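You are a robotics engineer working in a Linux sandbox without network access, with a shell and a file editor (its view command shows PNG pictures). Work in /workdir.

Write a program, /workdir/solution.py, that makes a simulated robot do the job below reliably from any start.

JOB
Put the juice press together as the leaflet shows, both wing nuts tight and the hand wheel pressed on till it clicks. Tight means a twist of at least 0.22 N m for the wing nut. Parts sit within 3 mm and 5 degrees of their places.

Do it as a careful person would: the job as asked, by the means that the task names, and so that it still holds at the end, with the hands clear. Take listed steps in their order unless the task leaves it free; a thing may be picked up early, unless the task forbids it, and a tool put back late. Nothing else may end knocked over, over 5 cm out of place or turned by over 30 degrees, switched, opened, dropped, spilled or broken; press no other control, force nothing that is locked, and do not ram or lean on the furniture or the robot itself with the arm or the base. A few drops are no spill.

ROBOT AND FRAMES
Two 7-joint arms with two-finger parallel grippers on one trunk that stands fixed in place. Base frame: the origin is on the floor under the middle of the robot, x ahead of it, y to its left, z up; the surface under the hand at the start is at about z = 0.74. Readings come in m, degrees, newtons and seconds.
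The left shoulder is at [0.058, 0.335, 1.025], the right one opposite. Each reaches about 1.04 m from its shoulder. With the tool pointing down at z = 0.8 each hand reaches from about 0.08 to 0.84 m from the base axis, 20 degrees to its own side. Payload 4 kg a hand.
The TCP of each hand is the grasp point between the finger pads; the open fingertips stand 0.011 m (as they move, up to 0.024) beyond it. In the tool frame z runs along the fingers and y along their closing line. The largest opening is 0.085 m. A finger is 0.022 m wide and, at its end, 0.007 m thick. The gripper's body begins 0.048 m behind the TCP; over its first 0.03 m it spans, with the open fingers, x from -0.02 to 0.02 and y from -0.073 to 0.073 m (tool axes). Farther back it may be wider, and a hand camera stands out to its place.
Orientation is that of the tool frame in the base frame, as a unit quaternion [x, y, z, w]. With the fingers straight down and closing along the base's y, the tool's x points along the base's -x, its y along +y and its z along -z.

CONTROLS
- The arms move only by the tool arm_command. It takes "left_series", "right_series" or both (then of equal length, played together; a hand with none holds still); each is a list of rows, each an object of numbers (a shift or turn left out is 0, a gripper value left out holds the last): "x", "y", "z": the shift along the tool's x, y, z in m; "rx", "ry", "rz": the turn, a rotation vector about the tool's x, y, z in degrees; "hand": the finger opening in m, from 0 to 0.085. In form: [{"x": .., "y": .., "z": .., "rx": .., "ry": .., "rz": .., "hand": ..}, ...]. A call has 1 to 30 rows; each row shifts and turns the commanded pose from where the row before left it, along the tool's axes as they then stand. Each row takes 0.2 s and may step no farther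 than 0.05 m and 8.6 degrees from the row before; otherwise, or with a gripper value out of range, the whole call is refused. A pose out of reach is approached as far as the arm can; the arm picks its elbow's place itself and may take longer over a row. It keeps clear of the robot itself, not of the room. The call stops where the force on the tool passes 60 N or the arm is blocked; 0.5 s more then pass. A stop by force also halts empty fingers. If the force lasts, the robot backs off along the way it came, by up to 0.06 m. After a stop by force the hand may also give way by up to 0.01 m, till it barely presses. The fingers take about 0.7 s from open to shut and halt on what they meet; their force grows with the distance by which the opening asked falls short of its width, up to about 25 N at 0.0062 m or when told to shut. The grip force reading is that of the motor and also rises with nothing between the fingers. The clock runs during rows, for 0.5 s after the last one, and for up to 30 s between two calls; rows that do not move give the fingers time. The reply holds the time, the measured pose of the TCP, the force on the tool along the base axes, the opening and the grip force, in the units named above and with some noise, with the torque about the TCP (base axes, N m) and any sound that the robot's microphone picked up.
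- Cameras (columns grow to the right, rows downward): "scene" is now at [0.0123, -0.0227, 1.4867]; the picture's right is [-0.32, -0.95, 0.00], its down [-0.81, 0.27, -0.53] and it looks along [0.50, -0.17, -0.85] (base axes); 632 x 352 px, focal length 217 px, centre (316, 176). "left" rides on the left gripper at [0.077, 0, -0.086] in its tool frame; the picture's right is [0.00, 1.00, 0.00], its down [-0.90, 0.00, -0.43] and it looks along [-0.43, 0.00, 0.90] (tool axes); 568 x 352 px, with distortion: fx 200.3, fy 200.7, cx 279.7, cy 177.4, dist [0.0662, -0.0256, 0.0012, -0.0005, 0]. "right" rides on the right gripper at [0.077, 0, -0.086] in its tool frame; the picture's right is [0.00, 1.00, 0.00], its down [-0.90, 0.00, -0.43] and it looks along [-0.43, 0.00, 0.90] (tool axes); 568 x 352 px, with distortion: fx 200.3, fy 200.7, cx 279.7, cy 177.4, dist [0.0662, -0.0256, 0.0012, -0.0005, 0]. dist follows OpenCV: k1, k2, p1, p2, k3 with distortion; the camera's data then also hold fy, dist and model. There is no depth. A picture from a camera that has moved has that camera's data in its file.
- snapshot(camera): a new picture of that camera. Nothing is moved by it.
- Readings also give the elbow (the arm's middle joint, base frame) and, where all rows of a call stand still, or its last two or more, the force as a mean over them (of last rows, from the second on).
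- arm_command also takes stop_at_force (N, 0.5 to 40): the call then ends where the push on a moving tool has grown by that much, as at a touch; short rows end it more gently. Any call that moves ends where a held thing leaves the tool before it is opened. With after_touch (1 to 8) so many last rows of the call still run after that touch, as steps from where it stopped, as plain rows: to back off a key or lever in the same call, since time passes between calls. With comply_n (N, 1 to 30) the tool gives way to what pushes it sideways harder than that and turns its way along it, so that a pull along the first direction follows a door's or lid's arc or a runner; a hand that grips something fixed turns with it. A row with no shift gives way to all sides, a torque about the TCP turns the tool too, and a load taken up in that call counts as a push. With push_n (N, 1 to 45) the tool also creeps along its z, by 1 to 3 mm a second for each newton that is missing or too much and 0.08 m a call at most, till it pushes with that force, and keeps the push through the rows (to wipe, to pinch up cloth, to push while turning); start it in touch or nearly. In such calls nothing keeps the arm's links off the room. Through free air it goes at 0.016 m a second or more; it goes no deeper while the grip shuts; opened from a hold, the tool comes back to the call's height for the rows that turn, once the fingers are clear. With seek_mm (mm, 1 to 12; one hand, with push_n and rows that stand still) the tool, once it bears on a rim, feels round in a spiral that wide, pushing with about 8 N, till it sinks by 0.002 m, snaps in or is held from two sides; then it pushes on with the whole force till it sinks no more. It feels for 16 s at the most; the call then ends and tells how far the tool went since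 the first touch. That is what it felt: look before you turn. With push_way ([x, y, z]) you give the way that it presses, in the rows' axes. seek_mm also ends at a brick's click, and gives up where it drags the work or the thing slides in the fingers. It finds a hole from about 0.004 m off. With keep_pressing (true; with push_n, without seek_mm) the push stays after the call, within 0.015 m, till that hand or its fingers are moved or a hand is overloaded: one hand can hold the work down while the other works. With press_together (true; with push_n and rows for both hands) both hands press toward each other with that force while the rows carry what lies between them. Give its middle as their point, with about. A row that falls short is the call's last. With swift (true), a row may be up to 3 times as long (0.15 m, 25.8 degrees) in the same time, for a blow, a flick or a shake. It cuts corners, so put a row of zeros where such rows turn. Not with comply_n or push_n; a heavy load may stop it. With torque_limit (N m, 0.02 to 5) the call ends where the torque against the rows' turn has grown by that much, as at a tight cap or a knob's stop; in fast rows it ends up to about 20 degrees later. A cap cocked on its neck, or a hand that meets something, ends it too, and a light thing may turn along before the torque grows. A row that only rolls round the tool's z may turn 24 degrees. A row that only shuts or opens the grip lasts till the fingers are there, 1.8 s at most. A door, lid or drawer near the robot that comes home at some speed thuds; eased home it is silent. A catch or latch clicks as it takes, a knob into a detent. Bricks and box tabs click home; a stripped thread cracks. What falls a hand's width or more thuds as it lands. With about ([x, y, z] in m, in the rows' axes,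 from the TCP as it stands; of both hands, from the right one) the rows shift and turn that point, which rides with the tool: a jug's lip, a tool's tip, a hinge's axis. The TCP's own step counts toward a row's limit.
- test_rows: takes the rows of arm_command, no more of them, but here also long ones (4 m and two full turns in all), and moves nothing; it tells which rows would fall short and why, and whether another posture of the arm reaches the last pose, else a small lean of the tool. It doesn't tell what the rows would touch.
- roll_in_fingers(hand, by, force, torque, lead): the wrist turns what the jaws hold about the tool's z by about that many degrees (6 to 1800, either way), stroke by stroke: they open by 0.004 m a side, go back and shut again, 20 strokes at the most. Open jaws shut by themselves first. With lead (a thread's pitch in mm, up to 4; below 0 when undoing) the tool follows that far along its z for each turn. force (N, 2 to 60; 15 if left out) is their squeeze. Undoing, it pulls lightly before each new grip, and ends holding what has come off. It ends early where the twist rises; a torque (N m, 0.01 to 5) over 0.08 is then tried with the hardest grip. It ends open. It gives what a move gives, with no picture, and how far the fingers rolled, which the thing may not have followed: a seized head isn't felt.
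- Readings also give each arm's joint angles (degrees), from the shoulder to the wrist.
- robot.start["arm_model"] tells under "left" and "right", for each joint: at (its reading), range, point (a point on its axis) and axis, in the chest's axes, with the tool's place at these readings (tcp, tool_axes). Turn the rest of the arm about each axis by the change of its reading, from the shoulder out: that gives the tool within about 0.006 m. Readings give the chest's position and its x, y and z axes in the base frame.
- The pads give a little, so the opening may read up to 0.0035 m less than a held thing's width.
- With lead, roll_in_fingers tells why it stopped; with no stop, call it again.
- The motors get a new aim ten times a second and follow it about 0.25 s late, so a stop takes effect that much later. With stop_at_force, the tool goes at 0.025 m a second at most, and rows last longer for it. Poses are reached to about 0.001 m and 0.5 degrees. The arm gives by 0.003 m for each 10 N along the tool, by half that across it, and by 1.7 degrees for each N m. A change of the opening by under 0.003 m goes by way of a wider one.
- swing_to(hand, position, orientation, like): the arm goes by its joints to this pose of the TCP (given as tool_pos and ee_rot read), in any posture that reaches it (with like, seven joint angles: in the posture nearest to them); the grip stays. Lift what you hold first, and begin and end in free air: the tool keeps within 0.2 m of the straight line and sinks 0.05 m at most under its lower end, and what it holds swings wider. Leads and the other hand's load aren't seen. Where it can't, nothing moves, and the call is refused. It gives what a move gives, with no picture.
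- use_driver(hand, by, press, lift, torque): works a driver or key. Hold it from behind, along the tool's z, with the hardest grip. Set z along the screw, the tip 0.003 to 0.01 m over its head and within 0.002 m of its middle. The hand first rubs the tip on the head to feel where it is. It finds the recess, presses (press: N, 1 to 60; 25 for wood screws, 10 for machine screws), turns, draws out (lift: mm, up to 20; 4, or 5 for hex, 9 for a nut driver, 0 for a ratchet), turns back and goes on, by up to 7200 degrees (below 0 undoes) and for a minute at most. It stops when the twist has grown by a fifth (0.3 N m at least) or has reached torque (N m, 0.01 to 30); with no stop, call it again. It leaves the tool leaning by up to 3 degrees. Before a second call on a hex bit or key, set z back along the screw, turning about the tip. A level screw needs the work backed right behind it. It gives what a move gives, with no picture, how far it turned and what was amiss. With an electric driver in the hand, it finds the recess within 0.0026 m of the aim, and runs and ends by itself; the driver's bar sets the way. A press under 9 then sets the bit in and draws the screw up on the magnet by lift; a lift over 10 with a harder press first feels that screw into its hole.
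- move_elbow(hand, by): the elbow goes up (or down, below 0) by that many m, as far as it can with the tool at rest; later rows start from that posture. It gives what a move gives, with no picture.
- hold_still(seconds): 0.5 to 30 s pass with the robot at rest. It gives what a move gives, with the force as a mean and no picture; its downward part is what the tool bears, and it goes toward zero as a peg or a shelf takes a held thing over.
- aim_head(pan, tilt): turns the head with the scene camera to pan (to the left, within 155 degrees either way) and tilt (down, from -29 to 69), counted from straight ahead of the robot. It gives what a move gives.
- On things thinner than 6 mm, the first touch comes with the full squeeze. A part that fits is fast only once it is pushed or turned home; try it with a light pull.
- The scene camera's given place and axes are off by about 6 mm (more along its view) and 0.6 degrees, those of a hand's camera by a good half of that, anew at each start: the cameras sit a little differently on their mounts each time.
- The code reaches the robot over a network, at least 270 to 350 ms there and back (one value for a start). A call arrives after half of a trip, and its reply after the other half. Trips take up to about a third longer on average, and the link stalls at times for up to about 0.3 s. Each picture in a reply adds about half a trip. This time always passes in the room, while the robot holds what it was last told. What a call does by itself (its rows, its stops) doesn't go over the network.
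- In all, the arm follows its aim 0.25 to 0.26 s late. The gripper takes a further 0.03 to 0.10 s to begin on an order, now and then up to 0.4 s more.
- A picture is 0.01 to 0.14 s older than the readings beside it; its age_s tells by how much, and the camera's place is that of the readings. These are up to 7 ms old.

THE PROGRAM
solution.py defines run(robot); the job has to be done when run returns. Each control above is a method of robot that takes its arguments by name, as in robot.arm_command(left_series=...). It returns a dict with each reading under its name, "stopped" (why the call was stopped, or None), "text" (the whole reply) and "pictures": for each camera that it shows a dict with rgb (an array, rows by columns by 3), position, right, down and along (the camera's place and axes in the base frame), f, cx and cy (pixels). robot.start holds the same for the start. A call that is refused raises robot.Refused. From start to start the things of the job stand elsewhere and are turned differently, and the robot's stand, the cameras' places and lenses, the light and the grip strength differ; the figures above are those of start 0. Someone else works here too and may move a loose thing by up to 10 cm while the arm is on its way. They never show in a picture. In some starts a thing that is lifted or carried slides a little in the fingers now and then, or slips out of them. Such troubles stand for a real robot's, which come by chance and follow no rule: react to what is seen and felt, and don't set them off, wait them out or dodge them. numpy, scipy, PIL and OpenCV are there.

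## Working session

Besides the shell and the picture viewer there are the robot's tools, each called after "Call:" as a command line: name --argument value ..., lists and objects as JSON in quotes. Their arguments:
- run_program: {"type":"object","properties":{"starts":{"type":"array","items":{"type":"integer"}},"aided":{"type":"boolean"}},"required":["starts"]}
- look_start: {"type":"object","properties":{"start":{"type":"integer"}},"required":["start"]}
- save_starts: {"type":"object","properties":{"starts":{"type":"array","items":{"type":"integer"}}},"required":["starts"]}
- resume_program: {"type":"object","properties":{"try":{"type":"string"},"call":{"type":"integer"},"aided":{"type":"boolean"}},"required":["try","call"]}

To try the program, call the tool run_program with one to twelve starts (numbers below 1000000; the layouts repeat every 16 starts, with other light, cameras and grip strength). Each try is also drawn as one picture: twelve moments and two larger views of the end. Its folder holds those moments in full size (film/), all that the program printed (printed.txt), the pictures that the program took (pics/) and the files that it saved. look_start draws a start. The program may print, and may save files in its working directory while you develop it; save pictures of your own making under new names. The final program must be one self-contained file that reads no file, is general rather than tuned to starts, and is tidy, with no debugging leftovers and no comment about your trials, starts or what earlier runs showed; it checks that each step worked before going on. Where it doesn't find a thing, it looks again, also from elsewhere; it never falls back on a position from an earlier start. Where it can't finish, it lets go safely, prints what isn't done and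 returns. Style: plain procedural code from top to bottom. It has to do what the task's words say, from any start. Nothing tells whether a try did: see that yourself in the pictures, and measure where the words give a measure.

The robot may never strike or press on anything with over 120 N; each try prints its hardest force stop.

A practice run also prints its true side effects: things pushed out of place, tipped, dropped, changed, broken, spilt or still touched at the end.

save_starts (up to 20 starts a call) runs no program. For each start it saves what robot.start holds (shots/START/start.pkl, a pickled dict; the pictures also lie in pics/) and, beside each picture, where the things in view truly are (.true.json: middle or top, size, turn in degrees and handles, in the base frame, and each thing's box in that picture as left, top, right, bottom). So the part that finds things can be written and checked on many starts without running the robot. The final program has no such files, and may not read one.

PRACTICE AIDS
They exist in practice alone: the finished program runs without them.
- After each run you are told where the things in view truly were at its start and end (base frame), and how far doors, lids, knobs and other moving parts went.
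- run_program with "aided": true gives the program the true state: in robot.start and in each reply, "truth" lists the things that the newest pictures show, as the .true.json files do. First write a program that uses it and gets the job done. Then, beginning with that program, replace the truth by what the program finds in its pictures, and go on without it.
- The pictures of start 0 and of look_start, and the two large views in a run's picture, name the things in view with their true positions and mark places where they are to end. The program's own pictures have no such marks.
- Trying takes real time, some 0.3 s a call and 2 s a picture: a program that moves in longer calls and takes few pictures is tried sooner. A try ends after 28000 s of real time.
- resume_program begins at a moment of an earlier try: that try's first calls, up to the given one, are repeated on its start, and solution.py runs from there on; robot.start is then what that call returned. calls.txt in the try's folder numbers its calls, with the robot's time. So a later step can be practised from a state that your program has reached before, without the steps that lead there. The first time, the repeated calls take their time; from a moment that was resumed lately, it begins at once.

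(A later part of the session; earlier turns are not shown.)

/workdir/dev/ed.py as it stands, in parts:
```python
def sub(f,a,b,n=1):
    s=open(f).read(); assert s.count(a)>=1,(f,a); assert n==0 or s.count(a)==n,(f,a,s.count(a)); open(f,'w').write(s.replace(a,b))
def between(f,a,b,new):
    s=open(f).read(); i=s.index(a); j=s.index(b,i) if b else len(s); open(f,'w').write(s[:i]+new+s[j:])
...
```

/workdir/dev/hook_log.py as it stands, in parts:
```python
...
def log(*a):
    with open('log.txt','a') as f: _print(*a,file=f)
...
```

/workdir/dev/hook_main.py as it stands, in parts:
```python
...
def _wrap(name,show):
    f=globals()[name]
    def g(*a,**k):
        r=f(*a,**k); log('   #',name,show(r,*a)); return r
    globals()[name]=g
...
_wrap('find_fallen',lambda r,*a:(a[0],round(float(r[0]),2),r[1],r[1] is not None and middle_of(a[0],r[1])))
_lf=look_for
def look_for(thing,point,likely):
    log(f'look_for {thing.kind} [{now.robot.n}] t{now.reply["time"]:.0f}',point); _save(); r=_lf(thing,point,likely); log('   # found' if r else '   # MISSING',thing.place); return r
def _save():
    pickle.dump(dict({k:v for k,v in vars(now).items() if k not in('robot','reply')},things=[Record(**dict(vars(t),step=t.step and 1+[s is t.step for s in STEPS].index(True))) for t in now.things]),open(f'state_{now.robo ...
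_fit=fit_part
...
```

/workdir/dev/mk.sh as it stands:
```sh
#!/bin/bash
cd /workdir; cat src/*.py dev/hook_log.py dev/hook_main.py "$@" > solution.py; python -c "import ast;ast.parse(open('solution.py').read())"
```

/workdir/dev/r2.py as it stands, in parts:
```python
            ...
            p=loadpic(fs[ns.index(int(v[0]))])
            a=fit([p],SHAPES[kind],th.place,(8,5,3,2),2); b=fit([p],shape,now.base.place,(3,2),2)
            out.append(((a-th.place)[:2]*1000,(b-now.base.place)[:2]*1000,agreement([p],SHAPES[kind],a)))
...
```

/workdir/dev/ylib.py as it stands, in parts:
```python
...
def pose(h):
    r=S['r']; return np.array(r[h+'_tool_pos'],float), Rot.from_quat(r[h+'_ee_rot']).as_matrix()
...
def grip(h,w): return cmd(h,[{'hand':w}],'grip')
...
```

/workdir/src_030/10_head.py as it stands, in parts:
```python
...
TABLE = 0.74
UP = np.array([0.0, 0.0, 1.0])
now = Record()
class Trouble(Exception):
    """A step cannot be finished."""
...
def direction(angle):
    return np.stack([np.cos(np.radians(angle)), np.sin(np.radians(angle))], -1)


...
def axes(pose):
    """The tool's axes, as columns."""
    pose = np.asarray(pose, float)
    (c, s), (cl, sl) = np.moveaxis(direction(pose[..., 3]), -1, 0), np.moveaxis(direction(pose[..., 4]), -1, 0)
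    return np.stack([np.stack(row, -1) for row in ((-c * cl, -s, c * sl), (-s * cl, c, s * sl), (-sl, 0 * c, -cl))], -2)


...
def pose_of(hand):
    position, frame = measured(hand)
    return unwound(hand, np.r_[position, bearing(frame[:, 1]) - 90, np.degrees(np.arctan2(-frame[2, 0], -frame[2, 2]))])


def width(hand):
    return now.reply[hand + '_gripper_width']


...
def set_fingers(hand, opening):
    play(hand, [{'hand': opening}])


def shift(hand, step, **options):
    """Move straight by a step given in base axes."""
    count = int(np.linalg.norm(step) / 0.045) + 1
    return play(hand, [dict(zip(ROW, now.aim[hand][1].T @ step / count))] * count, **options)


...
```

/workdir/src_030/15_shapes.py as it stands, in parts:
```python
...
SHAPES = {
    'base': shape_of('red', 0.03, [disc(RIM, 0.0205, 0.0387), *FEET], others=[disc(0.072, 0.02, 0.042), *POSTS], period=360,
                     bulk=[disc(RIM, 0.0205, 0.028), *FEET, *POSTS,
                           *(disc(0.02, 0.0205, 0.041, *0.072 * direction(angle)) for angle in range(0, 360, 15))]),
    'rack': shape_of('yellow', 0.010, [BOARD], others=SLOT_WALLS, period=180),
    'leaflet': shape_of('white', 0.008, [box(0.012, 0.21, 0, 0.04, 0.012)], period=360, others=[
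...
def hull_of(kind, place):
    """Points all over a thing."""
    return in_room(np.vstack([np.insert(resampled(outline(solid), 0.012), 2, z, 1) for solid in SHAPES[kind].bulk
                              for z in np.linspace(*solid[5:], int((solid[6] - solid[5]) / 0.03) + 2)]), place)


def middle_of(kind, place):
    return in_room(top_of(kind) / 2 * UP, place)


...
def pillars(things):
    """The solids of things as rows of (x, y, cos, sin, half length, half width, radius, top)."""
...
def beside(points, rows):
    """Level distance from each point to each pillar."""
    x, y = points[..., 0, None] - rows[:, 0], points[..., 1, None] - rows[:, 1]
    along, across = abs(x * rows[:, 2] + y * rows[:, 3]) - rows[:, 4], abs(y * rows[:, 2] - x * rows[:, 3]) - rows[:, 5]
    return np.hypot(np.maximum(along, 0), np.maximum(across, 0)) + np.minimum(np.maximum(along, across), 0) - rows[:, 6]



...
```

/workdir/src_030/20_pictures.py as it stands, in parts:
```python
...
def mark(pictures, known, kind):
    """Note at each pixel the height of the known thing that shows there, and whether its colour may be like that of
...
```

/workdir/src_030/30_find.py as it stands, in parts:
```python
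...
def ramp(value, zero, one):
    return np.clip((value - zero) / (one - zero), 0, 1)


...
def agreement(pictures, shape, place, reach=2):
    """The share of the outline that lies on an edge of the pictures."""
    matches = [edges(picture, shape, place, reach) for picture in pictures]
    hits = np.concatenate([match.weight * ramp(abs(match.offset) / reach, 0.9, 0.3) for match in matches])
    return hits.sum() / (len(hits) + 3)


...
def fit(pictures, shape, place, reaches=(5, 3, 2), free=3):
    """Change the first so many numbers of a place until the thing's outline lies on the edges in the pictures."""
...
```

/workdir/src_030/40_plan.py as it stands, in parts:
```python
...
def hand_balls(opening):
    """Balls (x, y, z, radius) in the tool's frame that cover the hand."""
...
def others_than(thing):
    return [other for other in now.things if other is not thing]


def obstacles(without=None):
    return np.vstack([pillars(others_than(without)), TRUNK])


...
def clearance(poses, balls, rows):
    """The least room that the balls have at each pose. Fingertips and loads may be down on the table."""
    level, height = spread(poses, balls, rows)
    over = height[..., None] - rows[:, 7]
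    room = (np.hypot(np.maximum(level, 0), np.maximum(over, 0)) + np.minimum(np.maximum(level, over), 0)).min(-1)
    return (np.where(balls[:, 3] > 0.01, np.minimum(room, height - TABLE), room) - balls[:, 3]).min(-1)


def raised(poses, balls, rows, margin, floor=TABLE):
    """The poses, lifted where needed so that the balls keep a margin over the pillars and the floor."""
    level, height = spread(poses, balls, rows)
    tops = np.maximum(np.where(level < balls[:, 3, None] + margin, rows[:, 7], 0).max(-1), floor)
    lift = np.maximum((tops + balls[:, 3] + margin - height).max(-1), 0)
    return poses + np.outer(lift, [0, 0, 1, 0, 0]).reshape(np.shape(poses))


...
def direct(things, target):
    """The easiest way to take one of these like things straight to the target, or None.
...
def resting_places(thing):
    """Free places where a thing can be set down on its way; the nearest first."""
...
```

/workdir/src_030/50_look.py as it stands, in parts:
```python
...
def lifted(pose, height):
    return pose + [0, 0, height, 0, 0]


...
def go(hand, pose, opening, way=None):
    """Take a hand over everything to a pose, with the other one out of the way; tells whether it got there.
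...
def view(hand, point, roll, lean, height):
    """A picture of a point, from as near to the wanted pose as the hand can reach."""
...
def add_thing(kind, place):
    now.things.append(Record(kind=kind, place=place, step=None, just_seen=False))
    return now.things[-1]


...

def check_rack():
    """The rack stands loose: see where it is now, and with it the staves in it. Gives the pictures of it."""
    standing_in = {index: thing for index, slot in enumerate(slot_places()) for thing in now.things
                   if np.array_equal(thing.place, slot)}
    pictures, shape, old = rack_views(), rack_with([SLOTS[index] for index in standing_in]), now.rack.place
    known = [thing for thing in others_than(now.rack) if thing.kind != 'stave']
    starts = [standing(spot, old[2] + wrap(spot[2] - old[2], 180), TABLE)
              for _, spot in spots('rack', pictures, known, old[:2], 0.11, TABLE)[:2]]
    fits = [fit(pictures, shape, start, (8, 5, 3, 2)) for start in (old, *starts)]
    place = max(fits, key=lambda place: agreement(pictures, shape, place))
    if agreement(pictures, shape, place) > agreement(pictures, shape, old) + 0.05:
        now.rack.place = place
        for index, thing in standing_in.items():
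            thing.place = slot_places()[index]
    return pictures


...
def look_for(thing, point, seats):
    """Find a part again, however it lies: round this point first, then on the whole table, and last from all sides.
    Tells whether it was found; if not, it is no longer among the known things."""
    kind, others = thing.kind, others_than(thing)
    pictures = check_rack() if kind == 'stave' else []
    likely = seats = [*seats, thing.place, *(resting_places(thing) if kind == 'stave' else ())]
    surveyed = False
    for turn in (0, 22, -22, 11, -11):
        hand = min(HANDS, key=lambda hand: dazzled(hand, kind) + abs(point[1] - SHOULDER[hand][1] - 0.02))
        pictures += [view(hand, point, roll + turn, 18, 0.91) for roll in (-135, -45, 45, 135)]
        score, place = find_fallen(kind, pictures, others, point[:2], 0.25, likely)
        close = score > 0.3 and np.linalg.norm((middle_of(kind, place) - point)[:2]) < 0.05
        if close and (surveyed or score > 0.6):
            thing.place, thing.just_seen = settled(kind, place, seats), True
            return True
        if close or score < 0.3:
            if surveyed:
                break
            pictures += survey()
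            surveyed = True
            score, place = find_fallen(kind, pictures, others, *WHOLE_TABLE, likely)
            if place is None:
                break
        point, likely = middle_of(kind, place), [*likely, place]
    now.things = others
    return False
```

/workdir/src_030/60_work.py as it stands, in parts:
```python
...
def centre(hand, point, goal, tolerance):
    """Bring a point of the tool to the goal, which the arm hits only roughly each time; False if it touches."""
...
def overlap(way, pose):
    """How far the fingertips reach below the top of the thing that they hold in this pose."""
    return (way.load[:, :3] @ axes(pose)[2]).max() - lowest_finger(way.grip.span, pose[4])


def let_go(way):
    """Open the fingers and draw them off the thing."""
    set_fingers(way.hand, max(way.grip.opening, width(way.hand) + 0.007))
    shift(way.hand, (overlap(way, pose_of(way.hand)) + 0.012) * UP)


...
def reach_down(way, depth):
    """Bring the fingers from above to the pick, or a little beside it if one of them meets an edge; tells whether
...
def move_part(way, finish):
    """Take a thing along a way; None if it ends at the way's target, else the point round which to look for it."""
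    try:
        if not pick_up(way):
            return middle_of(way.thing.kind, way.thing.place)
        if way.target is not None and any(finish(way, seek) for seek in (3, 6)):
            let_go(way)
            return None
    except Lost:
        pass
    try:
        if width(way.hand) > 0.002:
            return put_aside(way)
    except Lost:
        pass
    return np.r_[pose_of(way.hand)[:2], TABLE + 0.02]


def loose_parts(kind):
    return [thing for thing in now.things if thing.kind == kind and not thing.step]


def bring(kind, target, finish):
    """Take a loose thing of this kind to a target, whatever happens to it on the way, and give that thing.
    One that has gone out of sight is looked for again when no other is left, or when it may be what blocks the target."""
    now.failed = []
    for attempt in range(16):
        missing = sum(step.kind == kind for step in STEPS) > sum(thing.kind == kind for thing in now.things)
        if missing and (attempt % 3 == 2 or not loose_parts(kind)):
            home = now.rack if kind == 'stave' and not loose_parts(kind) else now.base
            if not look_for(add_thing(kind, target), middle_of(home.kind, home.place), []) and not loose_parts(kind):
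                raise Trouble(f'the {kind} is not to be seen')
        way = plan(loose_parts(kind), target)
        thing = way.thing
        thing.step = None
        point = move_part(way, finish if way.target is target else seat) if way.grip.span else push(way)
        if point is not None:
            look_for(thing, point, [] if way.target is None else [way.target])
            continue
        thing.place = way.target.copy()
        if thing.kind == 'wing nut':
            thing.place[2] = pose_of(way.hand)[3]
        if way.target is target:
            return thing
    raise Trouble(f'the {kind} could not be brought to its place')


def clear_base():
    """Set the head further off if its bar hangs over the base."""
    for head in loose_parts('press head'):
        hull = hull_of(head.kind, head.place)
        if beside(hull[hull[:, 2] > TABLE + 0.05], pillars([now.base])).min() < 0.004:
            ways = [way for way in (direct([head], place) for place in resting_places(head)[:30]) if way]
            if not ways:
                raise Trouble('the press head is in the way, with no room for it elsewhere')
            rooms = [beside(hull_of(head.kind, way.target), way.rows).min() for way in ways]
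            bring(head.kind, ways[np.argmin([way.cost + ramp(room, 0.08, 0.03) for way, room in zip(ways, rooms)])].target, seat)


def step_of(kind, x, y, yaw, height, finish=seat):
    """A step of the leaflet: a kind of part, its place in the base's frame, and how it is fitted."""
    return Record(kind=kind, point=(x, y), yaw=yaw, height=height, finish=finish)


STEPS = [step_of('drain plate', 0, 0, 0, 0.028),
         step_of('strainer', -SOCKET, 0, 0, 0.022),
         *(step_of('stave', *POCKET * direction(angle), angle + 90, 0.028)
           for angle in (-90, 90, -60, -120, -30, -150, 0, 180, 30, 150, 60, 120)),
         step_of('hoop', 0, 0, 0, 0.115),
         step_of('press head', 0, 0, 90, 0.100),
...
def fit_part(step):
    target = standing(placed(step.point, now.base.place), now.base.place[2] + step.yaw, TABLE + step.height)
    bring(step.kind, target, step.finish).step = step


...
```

View /workdir/pics/a.png

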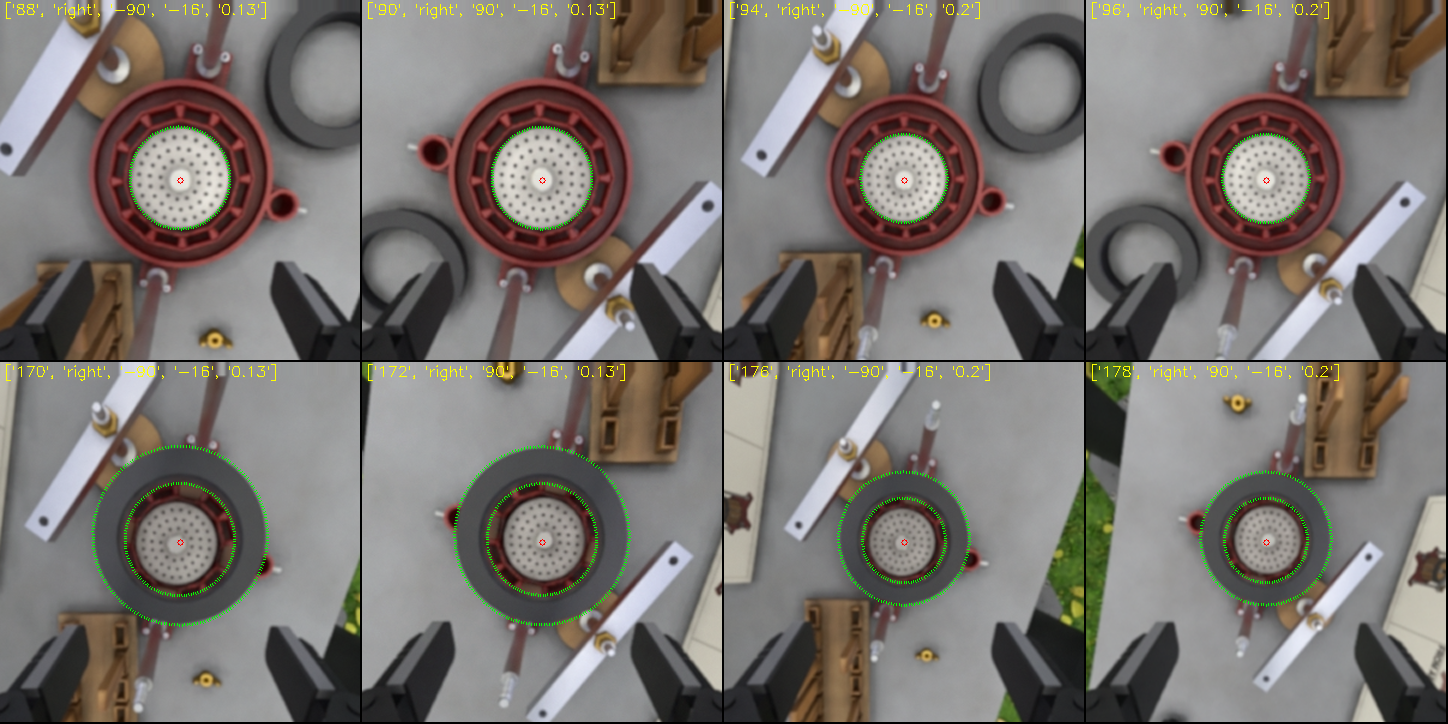

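```bash
cd /workdir; export OMP_NUM_THREADS=1; cat dev/ed.py; python - <<'E'
exec(open('dev/ed.py').read())
sub(W,'''    """Open the fingers and draw them off the thing."""
    set_fingers(way.hand, max(way.grip.opening, width(way.hand) + 0.007))
    shift(way.hand, (overlap(way, pose_of(way.hand)) + 0.012) * UP)
''','''    """Open the fingers and draw them off the thing, which can then be gripped again in the same pose."""
    way.pick = pose_of(way.hand)
    set_fingers(way.hand, max(way.grip.opening, width(way.hand) + 0.007))
    shift(way.hand, (overlap(way, way.pick) + 0.012) * UP)
''')
sub(W,'''    return np.r_[pose_of(way.hand)[:2], TABLE + 0.02]
''','''    shift(way.hand, 0.06 * UP)
    return np.r_[pose_of(way.hand)[:2], TABLE + 0.02]
''')
sub(W,'''            look_for(thing, point, [] if way.target is None else [way.target])
            continue
        thing.place = way.target.copy()
''','''            now.upset = True
            look_for(thing, point, [] if way.target is None else [way.target])
            continue
        thing.place, thing.way = way.target.copy(), way
''')
between(W,'def clear_base():','def step_of(','''def set_aside(thing):
    """Take a part to a roomy place on the table, or a stave to the rack."""
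    ways = [way for way in (direct([thing], place) for place in resting_places(thing)[:30]) if way]
    if not ways:
        raise Trouble(f'the {thing.kind} is in the way, with no room for it elsewhere')
    rooms = [beside(hull_of(thing.kind, way.target), way.rows).min() for way in ways]
    bring(thing.kind, ways[np.argmin([way.cost + ramp(room, 0.08, 0.03) for way, room in zip(ways, rooms)])].target, seat)


def clear_base():
    """Set the head further off if its bar hangs over the base."""
    for head in loose_parts('press head'):
        hull = hull_of(head.kind, head.place)
        if beside(hull[hull[:, 2] > TABLE + 0.05], pillars([now.base])).min() < 0.004:
            set_aside(head)


def slide(thing, step):
    """Grip a part again where the hand let go of it and slide it by a step; tells whether the hand got at it."""
    way, rows = thing.way, obstacles(thing)
    hand, balls, depth = way.hand, hand_balls(way.grip.opening), overlap(way, way.pick) + 0.006
    if (clearance(way.pick, balls, rows)[0] < 0
            or not go(hand, raised(lifted(way.pick, depth), balls, rows, 0.012), way.grip.opening)
            or not reach_down(way, depth)):
        return False
    centre(hand, np.zeros(3), way.pick[:3], 0.0005)
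    set_fingers(hand, 0)
    centre(hand, np.zeros(3), way.pick[:3] + [*step, 0], 0.0005)
    let_go(way)
    return True


def true_up(kind, closed_in_by):
    """A round part has play in its seat: look from above and slide it to the middle. If it is far off,
    the parts that close it in come off again; if it has left its seat, it is due once more."""
    thing = next(thing for thing in now.things if thing.kind == kind)
    for _ in range(6):
        error = off_place(thing.way.hand, thing)
        size = np.linalg.norm(error)
        if size < 0.0012:
            return
        if size < 0.01 and slide(thing, -error * min(1, 0.0025 / size)):
            continue
        if size < 0.0025:
            return
        around = [other for other in now.things if other.kind == closed_in_by and other.step]
        for other in sorted(around, key=lambda other: -STEPS.index(other.step)):
            other.step, other.just_seen = None, True
            set_aside(other)
        if not around:
            thing.step = None
            look_for(thing, middle_of(kind, thing.place), [])
            return


''')
sub(W,'''    bring(step.kind, target, step.finish).step = step
''','''    now.upset = False
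    bring(step.kind, target, step.finish).step = step
    if step.kind == 'drain plate' or step.kind in ('strainer', 'stave') and now.upset:
        true_up('drain plate', 'stave')
    if step.kind in ('hoop', 'press head'):
        true_up('hoop', 'press head')
''')
sub(K,'''def check_rack():''','''def off_place(hand, thing):
    """How far a fitted part is off its place, seen from straight above; infinite if it isn't seen there."""
    shape = SHAPES[thing.kind]
    pictures = [view(hand, middle_of(thing.kind, thing.place), roll, -16, thing.place[3] + 0.13) for roll in (-90, 90)]
    mark(pictures, others_than(thing), thing.kind)
    place = fit(pictures, shape, thing.place, (8, 5, 3, 2), 2)
    return place[:2] - thing.place[:2] if agreement(pictures, shape, place) > 0.3 else np.full(2, np.inf)


def check_rack():''')
sub(K,"step=None, just_seen=False))","step=None, way=None, just_seen=False))")
sub(K,"18, 0.91) for roll","18, 1.0 if kind in ('hoop', 'press head') else 0.91)\n                     for roll")
E
grep -n "def step_of" src/60_work.py; sed -n '/def true_up/,/^STEPS/p' src/60_work.py | tail -12
python - <<'E'
s=open('/workdir/dev/hook_main.py').read()
s=s.replace("step=t.step and 1+","way=getattr(t,'way',None) and Record(**dict(vars(t.way),thing=None)),step=t.step and 1+")
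s=s.replace("_lf=look_for","""def _true(kind):
    return [t['centre'] for t in getattr(now.robot,'last_truth',[]) if kind in t['name']]
_wrap('off_place',lambda r,h,t:f'{t.kind} {np.round(r*1000,1)} TRUTH {_true(t.kind)}')
_lf=look_for""")
open('/workdir/dev/hook_main.py','w').write(s)
s=open('/workdir/dev/r2.py').read()
s=s.replace("            a=fit([p]","            mark([p],others_than(th),kind)\n            a=fit([p]")
open('/workdir/dev/r2.py','w').write(s)
E
python dev/r2.py | grep -v rel
```

```text
def sub(f,a,b,n=1):
    s=open(f).read(); assert s.count(a)>=1,(f,a); assert n==0 or s.count(a)==n,(f,a,s.count(a)); open(f,'w').write(s.replace(a,b))
def between(f,a,b,new):
    s=open(f).read(); i=s.index(a); j=s.index(b,i) if b else len(s); open(f,'w').write(s[:i]+new+s[j:])
H,S,P,F,L,K,W=['/workdir/src/'+n+'.py' for n in '10_head 15_shapes 20_pictures 30_find 40_plan 50_look 60_work'.split()]
324:def step_of(kind, x, y, yaw, height, finish=seat):
        if not around:
            thing.step = None
            look_for(thing, middle_of(kind, thing.place), [])
            return


def step_of(kind, x, y, yaw, height, finish=seat):
    """A step of the leaflet: a kind of part, its place in the base's frame, and how it is fitted."""
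    return Record(kind=kind, point=(x, y), yaw=yaw, height=height, finish=finish)


STEPS = [step_of('drain plate', 0, 0, 0, 0.028),
104 drain plate true [0. 0.] base est err [ 0.2075 -0.1443]
   part (-0.1 -0.8) ( 0.5  0.1) ( 0.7 -0.7) ( 0.1 -0.9) ( 0.4 -0.1) ( 0.2 -0.4) ( 0.4 -0.2) ( 0.7 -0.5) ( 0.1 -0.5) ( 0.6  0.0)
   agr [0.98 0.98 0.98 0.97 0.97 0.97 0.97 0.97 0.97 0.97]
dict_keys(['drain plate', 'juice strainer', 'basket hoop', 'press head'])
104 hoop true [1. 0.] base est err [ 0.2075 -0.1443]
   part ( 0.4 -0.3) ( 1.4  0.2) ( 1.3 -0.5) ( 1.0 -0.2) ( 1.5  0.4) ( 0.9  0.1) ( 1.2  0.1) ( 1.1  0.3) ( 0.6  0.2) ( 1.2  0.3)
   agr [0.69 0.71 0.69 0.6  0.61 0.68 0.67 0.68 0.65 0.64]
106 drain plate true [1. 0.] base est err [-0.5639 -1.1482]
   part ( 0.9  0.0) ( 1.4  0.3) ( 1.3 -0.3) ( 0.8 -0.1) ( 1.1  0.4) ( 0.9 -0.0) ( 2.0 -0.1) ( 1.1 -0.3) ( 1.3 -0.3) ( 1.7 -0.2)
   agr [0.98 0.98 0.98 0.97 0.97 0.98 0.98 0.97 0.97 0.97]
106 hoop true [-1. -2.] base est err [-0.5639 -1.1482]
   part (-1.6 -2.3) (-0.1 -2.2) (-1.1 -2.9) (-1.3 -2.1) (-0.9 -2.3) (-1.5 -2.2) (-0.7 -2.8) (-1.4 -2.8) (-1.2 -2.5) (-1.1 -2.2)
   agr [0.6  0.61 0.62 0.53 0.51 0.58 0.59 0.68 0.55 0.58]
101 drain plate true [-1.  2.] base est err [-0.9819  0.6554]
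   part (-1.2  1.5) (-1.2  1.8) (-0.8  1.5) (-1.0  1.4) (-0.9  1.8) (-1.3  0.7) (-0.8  1.2) (-1.0  1.3) (-1.1  0.9) (-1.1  1.7)
   agr [0.98 0.98 0.98 0.97 0.97 0.95 0.95 0.97 0.95 0.96]
101 hoop true [-2.  2.] base est err [-0.9819  0.6554]
   part (-1.4  1.7) (-1.6  1.7) (-1.4  1.5) (-1.5  1.6) (-1.5  1.9) (-1.2  1.3) (-1.3  1.9) (-1.6  1.8) (-1.8  1.6) (-1.6  2.2)
   agr [0.69 0.66 0.68 0.58 0.58 0.64 0.65 0.65 0.68 0.66]
103 drain plate true [0. 1.] base est err [0.3353 0.6393]
   part (-0.5  0.1) ( 0.0  0.4) ( 0.1 -0.2) (-0.6  0.1) ( 0.1  0.8) (-0.3  0.1) ( 0.3  0.4) ( 0.1  0.1) (-0.2  0.1) ( 0.0  0.6)
   agr [0.98 0.98 0.98 0.97 0.97 0.97 0.97 0.97 0.97 0.97]
103 hoop true [2. 2.] base est err [0.3353 0.6393]
   part ( 1.5  1.6) ( 2.2  1.9) ( 1.8  1.4) ( 0.9  1.6) ( 1.8  1.8) ( 1.4  1.9) ( 2.0  1.6) ( 1.7  1.8) ( 1.5  2.0) ( 1.6  1.9)
   agr [0.71 0.71 0.69 0.6  0.6  0.63 0.64 0.67 0.56 0.6 ]
109 drain plate true [0. 1.] base est err [ 1.4156 -0.3069]
   part (-0.0  0.3) ( 0.4  1.1) ( 0.4  0.1) (-0.3  0.1) ( 0.3  0.7) ( 0.1  0.1) ( 0.6  0.3) ( 0.3  0.5) ( 0.2 -0.2) ( 0.6  0.2)
   agr [0.98 0.98 0.98 0.97 0.97 0.96 0.97 0.97 0.96 0.96]
109 hoop true [2. 0.] base est err [ 1.4156 -0.3069]
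   part ( 1.3 -0.2) ( 2.0  0.6) ( 2.1 -0.2) ( 1.5 -0.2) ( 1.7  0.4) ( 1.5  0.1) ( 1.8  0.0) ( 1.6 -0.0) ( 1.4 -0.2) ( 1.5 -0.2)
   agr [0.71 0.71 0.7  0.65 0.63 0.71 0.72 0.76 0.78 0.76]
110 drain plate true [-1.  1.] base est err [0.4585 0.6468]
   part (-0.6 -0.5) (-0.4  0.7) ( 0.0  0.3) (-0.4  0.0) (-0.8  0.6) (-0.9  0.2) (-0.4  0.7) (-0.5 -0.0) (-0.9  0.4) (-0.5  0.6)
   agr [0.98 0.98 0.98 0.97 0.97 0.97 0.97 0.97 0.97 0.97]
110 hoop true [0. 2.] base est err [0.4585 0.6468]
   part (-0.3  1.3) ( 0.1  1.9) ( 0.2  1.5) (-0.1  1.2) (-0.2  2.1) (-0.4  1.8) (-0.1  1.9) (-0.2  1.4) (-0.3  1.9) ( 0.2  2.0)
   agr [0.62 0.67 0.66 0.63 0.6  0.64 0.67 0.73 0.62 0.63]
```

```bash
cd /workdir; cat > dev/e9.py <<'E'

_sd=set_down; _once=set()
def set_down(way,force):
    k=way.thing.kind
    if k in('drain plate','hoop') and k not in _once:
        _once.add(k); a=float(now.base.place[0]*1e6%360); d=np.r_[0.003*direction(a),0]
        way.point=way.point+d@axes(way.put); log('   # FAKE SLIDE',-d)
    return _sd(way,force)
_tu=true_up; _skip=set()
def true_up(kind,c):
    if kind not in _skip and int(now.base.place[1]*1e6)%4:
        _skip.add(kind); log('   # SKIP'); return
    return _tu(kind,c)
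_br=bring
def bring(kind,target,finish):
    r=_br(kind,target,finish)
    if kind=='stave' and 'up' not in _once and sum(t.kind=='stave' and bool(t.step) for t in now.things)==3: now.upset=True; _once.add('up')
    return r
del STEPS[-3:]
E
dev/mk.sh dev/e9.py
```

```text
(no output)
```

Call:
run_program --starts '[104,106,101,103]' --aided true

```text
start 104: the program ran to its end; ended at 880 s after 357 calls; force stops 0; side effects: none; picture: runs/032_start104/film.png
truly, at the start (base frame, m): drain plate middle [0.328, -0.13, 0.755], turned 36.0 degrees; juice strainer middle [0.369, 0.114, 0.757], turned 19.0 degrees; oak stave middle [0.444, 0.19, 0.802], turned -89.0 degrees; oak stave middle [0.445, 0.15, 0.802], turned -89.0 degrees; oak stave middle [0.445, 0.11, 0.802], turned -89.0 degrees; oak stave middle [0.446, 0.07, 0.802], turned -89.0 degrees; oak stave middle [0.447, 0.03, 0.802], turned -89.0 degrees; oak stave middle [0.448, -0.01, 0.802], turned -89.0 degrees; oak stave middle [0.514, 0.191, 0.802], turned -89.0 degrees; oak stave middle [0.515, 0.151, 0.802], turned -89.0 degrees; oak stave middle [0.515, 0.111, 0.802], turned -89.0 degrees; oak stave middle [0.516, 0.071, 0.802], turned -89.0 degrees; oak stave middle [0.517, 0.031, 0.802], turned -89.0 degrees; oak stave middle [0.518, -0.009, 0.802], turned -89.0 degrees; basket hoop middle [0.321, -0.505, 0.749], turned 81.0 degrees; press head middle [0.582, -0.501, 0.798], turned 84.0 degrees
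truly, at the end (base frame, m): drain plate middle [0.47, -0.21, 0.783], turned -7.0 degrees; juice strainer middle [0.364, -0.211, 0.779], turned -36.0 degrees; oak stave middle [0.501, -0.263, 0.818], turned -150.0 degrees; oak stave middle [0.439, -0.263, 0.818], turned 150.0 degrees; oak stave middle [0.524, -0.241, 0.818], turned -121.0 degrees; oak stave middle [0.416, -0.241, 0.818], turned -60.0 degrees; oak stave middle [0.408, -0.21, 0.818], turned -90.0 degrees; oak stave middle [0.501, -0.156, 0.818], turned 150.0 degrees; oak stave middle [0.471, -0.148, 0.818], turned -180.0 degrees; oak stave middle [0.44, -0.156, 0.818], turned -150.0 degrees; oak stave middle [0.532, -0.209, 0.818], turned -90.0 degrees; oak stave middle [0.524, -0.178, 0.818], turned 120.0 degrees; oak stave middle [0.416, -0.178, 0.818], turned -120.0 degrees; oak stave middle [0.47, -0.272, 0.818], turned 0.0 degrees; basket hoop middle [0.471, -0.21, 0.864], turned 173.0 degrees; press head middle [0.471, -0.211, 0.898], turned -90.0 degrees
The press is put together.

start 106: the program ran to its end; ended at 926 s after 402 calls; force stops 0; side effects: none; picture: runs/032_start106/film.png
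truly, at the start (base frame, m): drain plate middle [0.41, 0.078, 0.755], turned 168.0 degrees; juice strainer middle [0.547, 0.245, 0.757], turned -12.0 degrees; oak stave middle [0.573, 0.124, 0.802], turned -77.0 degrees; oak stave middle [0.582, 0.085, 0.802], turned -77.0 degrees; oak stave middle [0.591, 0.046, 0.802], turned -77.0 degrees; oak stave middle [0.6, 0.007, 0.802], turned -77.0 degrees; oak stave middle [0.609, -0.032, 0.802], turned -77.0 degrees; oak stave middle [0.618, -0.071, 0.802], turned -77.0 degrees; oak stave middle [0.641, 0.139, 0.802], turned -77.0 degrees; oak stave middle [0.65, 0.101, 0.802], turned -77.0 degrees; oak stave middle [0.659, 0.062, 0.802], turned -77.0 degrees; oak stave middle [0.668, 0.023, 0.802], turned -77.0 degrees; oak stave middle [0.677, -0.016, 0.802], turned -77.0 degrees; oak stave middle [0.686, -0.055, 0.802], turned -77.0 degrees; basket hoop middle [0.438, -0.352, 0.749], turned -4.0 degrees; press head middle [0.662, -0.302, 0.798], turned 66.0 degrees
truly, at the end (base frame, m): drain plate middle [0.57, -0.209, 0.783], turned 137.0 degrees; juice strainer middle [0.464, -0.211, 0.779], turned 34.0 degrees; oak stave middle [0.632, -0.211, 0.818], turned -90.0 degrees; oak stave middle [0.517, -0.241, 0.818], turned -60.0 degrees; oak stave middle [0.602, -0.264, 0.818], turned -150.0 degrees; oak stave middle [0.539, -0.264, 0.818], turned 150.0 degrees; oak stave middle [0.624, -0.241, 0.818], turned -120.0 degrees; oak stave middle [0.57, -0.272, 0.818], turned 0.0 degrees; oak stave middle [0.539, -0.157, 0.818], turned 30.0 degrees; oak stave middle [0.601, -0.156, 0.818], turned 150.0 degrees; oak stave middle [0.516, -0.179, 0.818], turned -120.0 degrees; oak stave middle [0.508, -0.21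, 0.818], turned -90.0 degrees; oak stave middle [0.624, -0.179, 0.818], turned 120.0 degrees; oak stave middle [0.57, -0.148, 0.818], turned 0.0 degrees; basket hoop middle [0.572, -0.209, 0.864], turned 38.0 degrees; press head middle [0.571, -0.209, 0.898], turned 90.0 degrees
The press is put together.

start 101: the program ran to its end; ended at 884 s after 394 calls; force stops 0; side effects: none; picture: runs/032_start101/film.png
truly, at the start (base frame, m): drain plate middle [0.514, 0.016, 0.755], turned -146.0 degrees; juice strainer middle [0.408, -0.151, 0.757], turned 47.0 degrees; oak stave middle [0.654, 0.087, 0.802], turned -96.0 degrees; oak stave middle [0.65, 0.047, 0.802], turned -96.0 degrees; oak stave middle [0.645, 0.007, 0.802], turned -96.0 degrees; oak stave middle [0.641, -0.032, 0.802], turned -96.0 degrees; oak stave middle [0.636, -0.072, 0.802], turned -96.0 degrees; oak stave middle [0.632, -0.112, 0.802], turned -96.0 degrees; oak stave middle [0.724, 0.079, 0.802], turned -96.0 degrees; oak stave middle [0.719, 0.039, 0.802], turned -96.0 degrees; oak stave middle [0.715, 0.0, 0.802], turned -96.0 degrees; oak stave middle [0.71, -0.04, 0.802], turned -96.0 degrees; oak stave middle [0.706, -0.08, 0.802], turned -96.0 degrees; oak stave middle [0.701, -0.12, 0.802], turned -96.0 degrees; basket hoop middle [0.418, -0.484, 0.749], turned 102.0 degrees; press head middle [0.619, -0.561, 0.798], turned -70.0 degrees
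truly, at the end (base frame, m): drain plate middle [0.57, -0.259, 0.783], turned -173.0 degrees; juice strainer middle [0.462, -0.259, 0.779], turned 31.0 degrees; oak stave middle [0.508, -0.26, 0.818], turned -90.0 degrees; oak stave middle [0.516, -0.291, 0.818], turned 120.0 degrees; oak stave middle [0.624, -0.291, 0.818], turned -120.0 degrees; oak stave middle [0.601, -0.313, 0.818], turned -150.0 degrees; oak stave middle [0.539, -0.314, 0.818], turned 150.0 degrees; oak stave middle [0.57, -0.322, 0.818], turned 0.0 degrees; oak stave middle [0.601, -0.206, 0.818], turned -30.0 degrees; oak stave middle [0.539, -0.206, 0.818], turned -150.0 degrees; oak stave middle [0.516, -0.229, 0.818], turned -120.0 degrees; oak stave middle [0.624, -0.229, 0.818], turned -60.0 degrees; oak stave middle [0.632, -0.26, 0.818], turned -90.0 degrees; oak stave middle [0.57, -0.198, 0.818], turned 0.0 degrees; basket hoop middle [0.57, -0.26, 0.864], turned 143.0 degrees; press head middle [0.569, -0.259, 0.898], turned 90.0 degrees
The press is put together.

start 103: the program ran to its end; ended at 1597 s after 615 calls; force stops 0; side effects: none; picture: runs/032_start103/film.png
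truly, at the start (base frame, m): drain plate middle [0.329, 0.086, 0.755], turned 97.0 degrees; juice strainer middle [0.346, -0.101, 0.757], turned 177.0 degrees; oak stave middle [0.446, 0.168, 0.802], turned -90.0 degrees; oak stave middle [0.446, 0.128, 0.802], turned -90.0 degrees; oak stave middle [0.446, 0.088, 0.802], turned -90.0 degrees; oak stave middle [0.446, 0.048, 0.802], turned -90.0 degrees; oak stave middle [0.446, 0.008, 0.802], turned -90.0 degrees; oak stave middle [0.445, -0.032, 0.802], turned -90.0 degrees; oak stave middle [0.516, 0.168, 0.802], turned -90.0 degrees; oak stave middle [0.516, 0.128, 0.802], turned -90.0 degrees; oak stave middle [0.516, 0.088, 0.802], turned -90.0 degrees; oak stave middle [0.516, 0.048, 0.802], turned -90.0 degrees; oak stave middle [0.516, 0.008, 0.802], turned -90.0 degrees; oak stave middle [0.515, -0.032, 0.802], turned -90.0 degrees; basket hoop middle [0.375, -0.382, 0.749], turned -43.0 degrees; press head middle [0.565, -0.613, 0.798], turned 1.0 degrees
truly, at the end (base frame, m): drain plate middle [0.468, -0.21, 0.783], turned 53.0 degrees; juice strainer middle [0.363, -0.209, 0.779], turned 129.0 degrees; oak stave middle [0.523, -0.179, 0.818], turned 120.0 degrees; oak stave middle [0.504, 0.024, 0.801], turned -107.0 degrees; oak stave middle [0.417, -0.24, 0.818], turned -60.0 degrees; oak stave middle [0.501, -0.263, 0.818], turned -150.0 degrees; oak stave middle [0.47, -0.148, 0.818], turned 0.0 degrees; oak stave middle [0.532, -0.209, 0.818], turned -90.0 degrees; oak stave middle [0.439, -0.263, 0.818], turned -30.0 degrees; oak stave middle [0.408, -0.21, 0.818], turned -90.0 degrees; oak stave middle [0.524, -0.24, 0.818], turned -120.0 degrees; oak stave middle [0.416, -0.179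, 0.818], turned -120.0 degrees; oak stave middle [0.52, 0.008, 0.802], turned -91.0 degrees; oak stave middle [0.47, -0.272, 0.818], turned 0.0 degrees; basket hoop middle [0.375, -0.382, 0.749], turned -43.0 degrees; press head middle [0.565, -0.613, 0.798], turned 1.0 degrees
Stopped: no hand can get at the stave.
Not fitted: stave, stave, hoop, press head.
```

```bash
cd /workdir; for s in 104 106 101 103; do echo "--- $s"; grep -a 'off_place\|FAKE\|SKIP\|^look_for\|# found\|MISSING\|left the tool\|leant' runs/032_start$s/log.txt | cut -c1-170; done
```

```text
--- 104
look_for drain plate [55] t126 [ 0.3287 -0.1302  0.755 ]
   # found [ 0.3571 -0.0424  0.6761  0.74    0.      0.    ]
   # FAKE SLIDE [-0.0025 -0.0016 -0.    ]
   # off_place drain plate [-2.  -1.7] TRUTH [[0.468, -0.212, 0.783]]
   # off_place drain plate [-0.2 -0.3] TRUTH [[0.47, -0.21, 0.783]]
  [111] t242.0 go>travel r 368.9 113.2 808.6 y300.3 l0.1 s-0.1 F[-0.3,0.4,1.4] T[-0.02,-0.03,0.0] w0.0 q[36,51,-34,84,32,56,41]  row 2: the held thing left the tool 
look_for strainer [112] t243 [0.3678 0.1126 0.76  ]
   # found [  0.3611   0.1116 -37.4522   0.74     0.       0.    ]
   # off_place drain plate [-0.  -0.1] TRUTH [[0.47, -0.21, 0.783]]
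   # off_place drain plate [-0.1 -0.2] TRUTH [[0.47, -0.21, 0.783]]
   # FAKE SLIDE [-0.0025 -0.0016 -0.    ]
   # off_place hoop [-0.8 -1.7] TRUTH [[0.469, -0.211, 0.864]]
   # off_place hoop [ 0.4 -0.6] TRUTH [[0.471, -0.21, 0.864]]
   # off_place hoop [ 0.6 -0.7] TRUTH [[0.471, -0.21, 0.864]]
--- 106
   # FAKE SLIDE [ 0.0006  0.0029 -0.    ]
   # SKIP
  [73] t161.7 go>travel l 461.3 54.0 811.6 y178.9 l-0.0 s0.2 F[-2.4,-2.6,1.0] T[0.3,-0.22,0.03] w0.0 q[33,40,-2,96,2,44,-35]  row 9: the held thing left the tool 
look_for strainer [74] t163 [0.4625 0.059  0.76  ]
   # found [  0.5202   0.1897 179.9883   0.7507   0.      76.    ]
look_for strainer [132] t318 [0.4994 0.0499 0.7585]
   # found [  0.4987   0.0492 -16.9824   0.74     0.       0.    ]
   # off_place drain plate [1.4 1.1] TRUTH [[0.572, -0.209, 0.783]]
   # off_place drain plate [0.2 0.7] TRUTH [[0.57, -0.209, 0.783]]
   # off_place drain plate [0.4 0.8] TRUTH [[0.57, -0.209, 0.783]]
   # FAKE SLIDE [ 0.0006  0.0029 -0.    ]
   # SKIP
   # off_place hoop [1.7 1. ] TRUTH [[0.572, -0.209, 0.864]]
--- 101
look_for drain plate [52] t125 [0.5127 0.0172 0.755 ]
   # found [0.5488 0.0837 0.9704 0.74   0.     0.    ]
   # FAKE SLIDE [ 0.0009  0.0029 -0.    ]
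   # off_place drain plate [-0.  3.] TRUTH [[0.57, -0.257, 0.783]]
   # off_place drain plate [0.3 0.5] TRUTH [[0.57, -0.259, 0.783]]
   # off_place drain plate [0.4 0.7] TRUTH [[0.57, -0.259, 0.783]]
   # FAKE SLIDE [ 0.0009  0.0029 -0.    ]
   # off_place hoop [-0.1  3.6] TRUTH [[0.57, -0.256, 0.864]]
   # off_place hoop [-0.   2.1] TRUTH [[0.57, -0.258, 0.864]]
   # off_place hoop [ 0.3 -0.2] TRUTH [[0.57, -0.26, 0.864]]
   # off_place hoop [ 0.4 -0. ] TRUTH [[0.57, -0.26, 0.864]]
--- 103
   # FAKE SLIDE [-0.003   0.0004 -0.    ]
   # SKIP
   # off_place drain plate [-2.8  0.7] TRUTH [[0.467, -0.209, 0.783]]
   # off_place drain plate [-2.9  0.7] TRUTH [[0.467, -0.209, 0.783]]
   # off_place drain plate [-0.8 -0.2] TRUTH [[0.469, -0.21, 0.783]]
  [233] t530.5 go>travel r 517.3 -100.1 967.5 y238.0 l0.1 s0.1 F[1.1,-2.1,0.1] T[0.11,0.08,-0.04] w0.1 q[10,34,-28,78,16,72,19]  row 13: the held thing left the tool ['he
look_for stave [234] t532 [ 0.5172 -0.0961  0.76  ]
   # found [ 0.4934  0.0285 78.1689  0.752  14.2682 -1.0774]
  [295] t720.0 go>travel r 500.2 -262.5 985.6 y210.9 l0.0 s0.1 F[0.0,0.5,-0.2] T[0.0,0.03,-0.01] w0.1 q[4,22,-7,91,3,67,20]  row 17: the held thing left the tool ['heard:
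look_for stave [296] t721 [ 0.4979 -0.2622  0.76  ]
   # found [ 0.4954 -0.1427  2.5647  0.7907 96.388  -8.6906]
look_for stave [345] t848 [ 0.6012 -0.0997  0.7505]
   # found [ 0.6012 -0.0506  0.1991  0.745  90.      0.    ]
look_for stave [372] t922 [ 0.6005 -0.0999  0.7906]
   # found [ 0.601  -0.0995  0.3562  0.74    0.      0.    ]
   # off_place drain plate [-1.6  0.1] TRUTH [[0.468, -0.21, 0.783]]
  [459] t1119.6 go>travel r 532.5 -207.2 986.2 y269.4 l7.6 s0.0 F[0.2,-0.1,-0.4] T[-0.01,0.02,-0.03] w0.2 q[7,30,-20,79,18,76,60]  row 12: the held thing left the tool 
look_for stave [460] t1121 [ 0.5333 -0.2065  0.76  ]
   # found [  0.5719  -0.1314 160.571    0.745   90.       0.    ]
look_for stave [497] t1233 [ 0.5994 -0.0012  0.7903]
   # found [ 0.5997 -0.001  -1.3563  0.74    0.      0.    ]
   # off_place drain plate [-1.5  0. ] TRUTH [[0.468, -0.21, 0.783]]
look_for stave [575] t1467 [ 0.3477 -0.1008  0.7868]
   # found [ 0.3656 -0.0901 31.4618  0.74    0.      0.    ]
   # off_place drain plate [-1.4  0.2] TRUTH [[0.468, -0.21, 0.783]]
```

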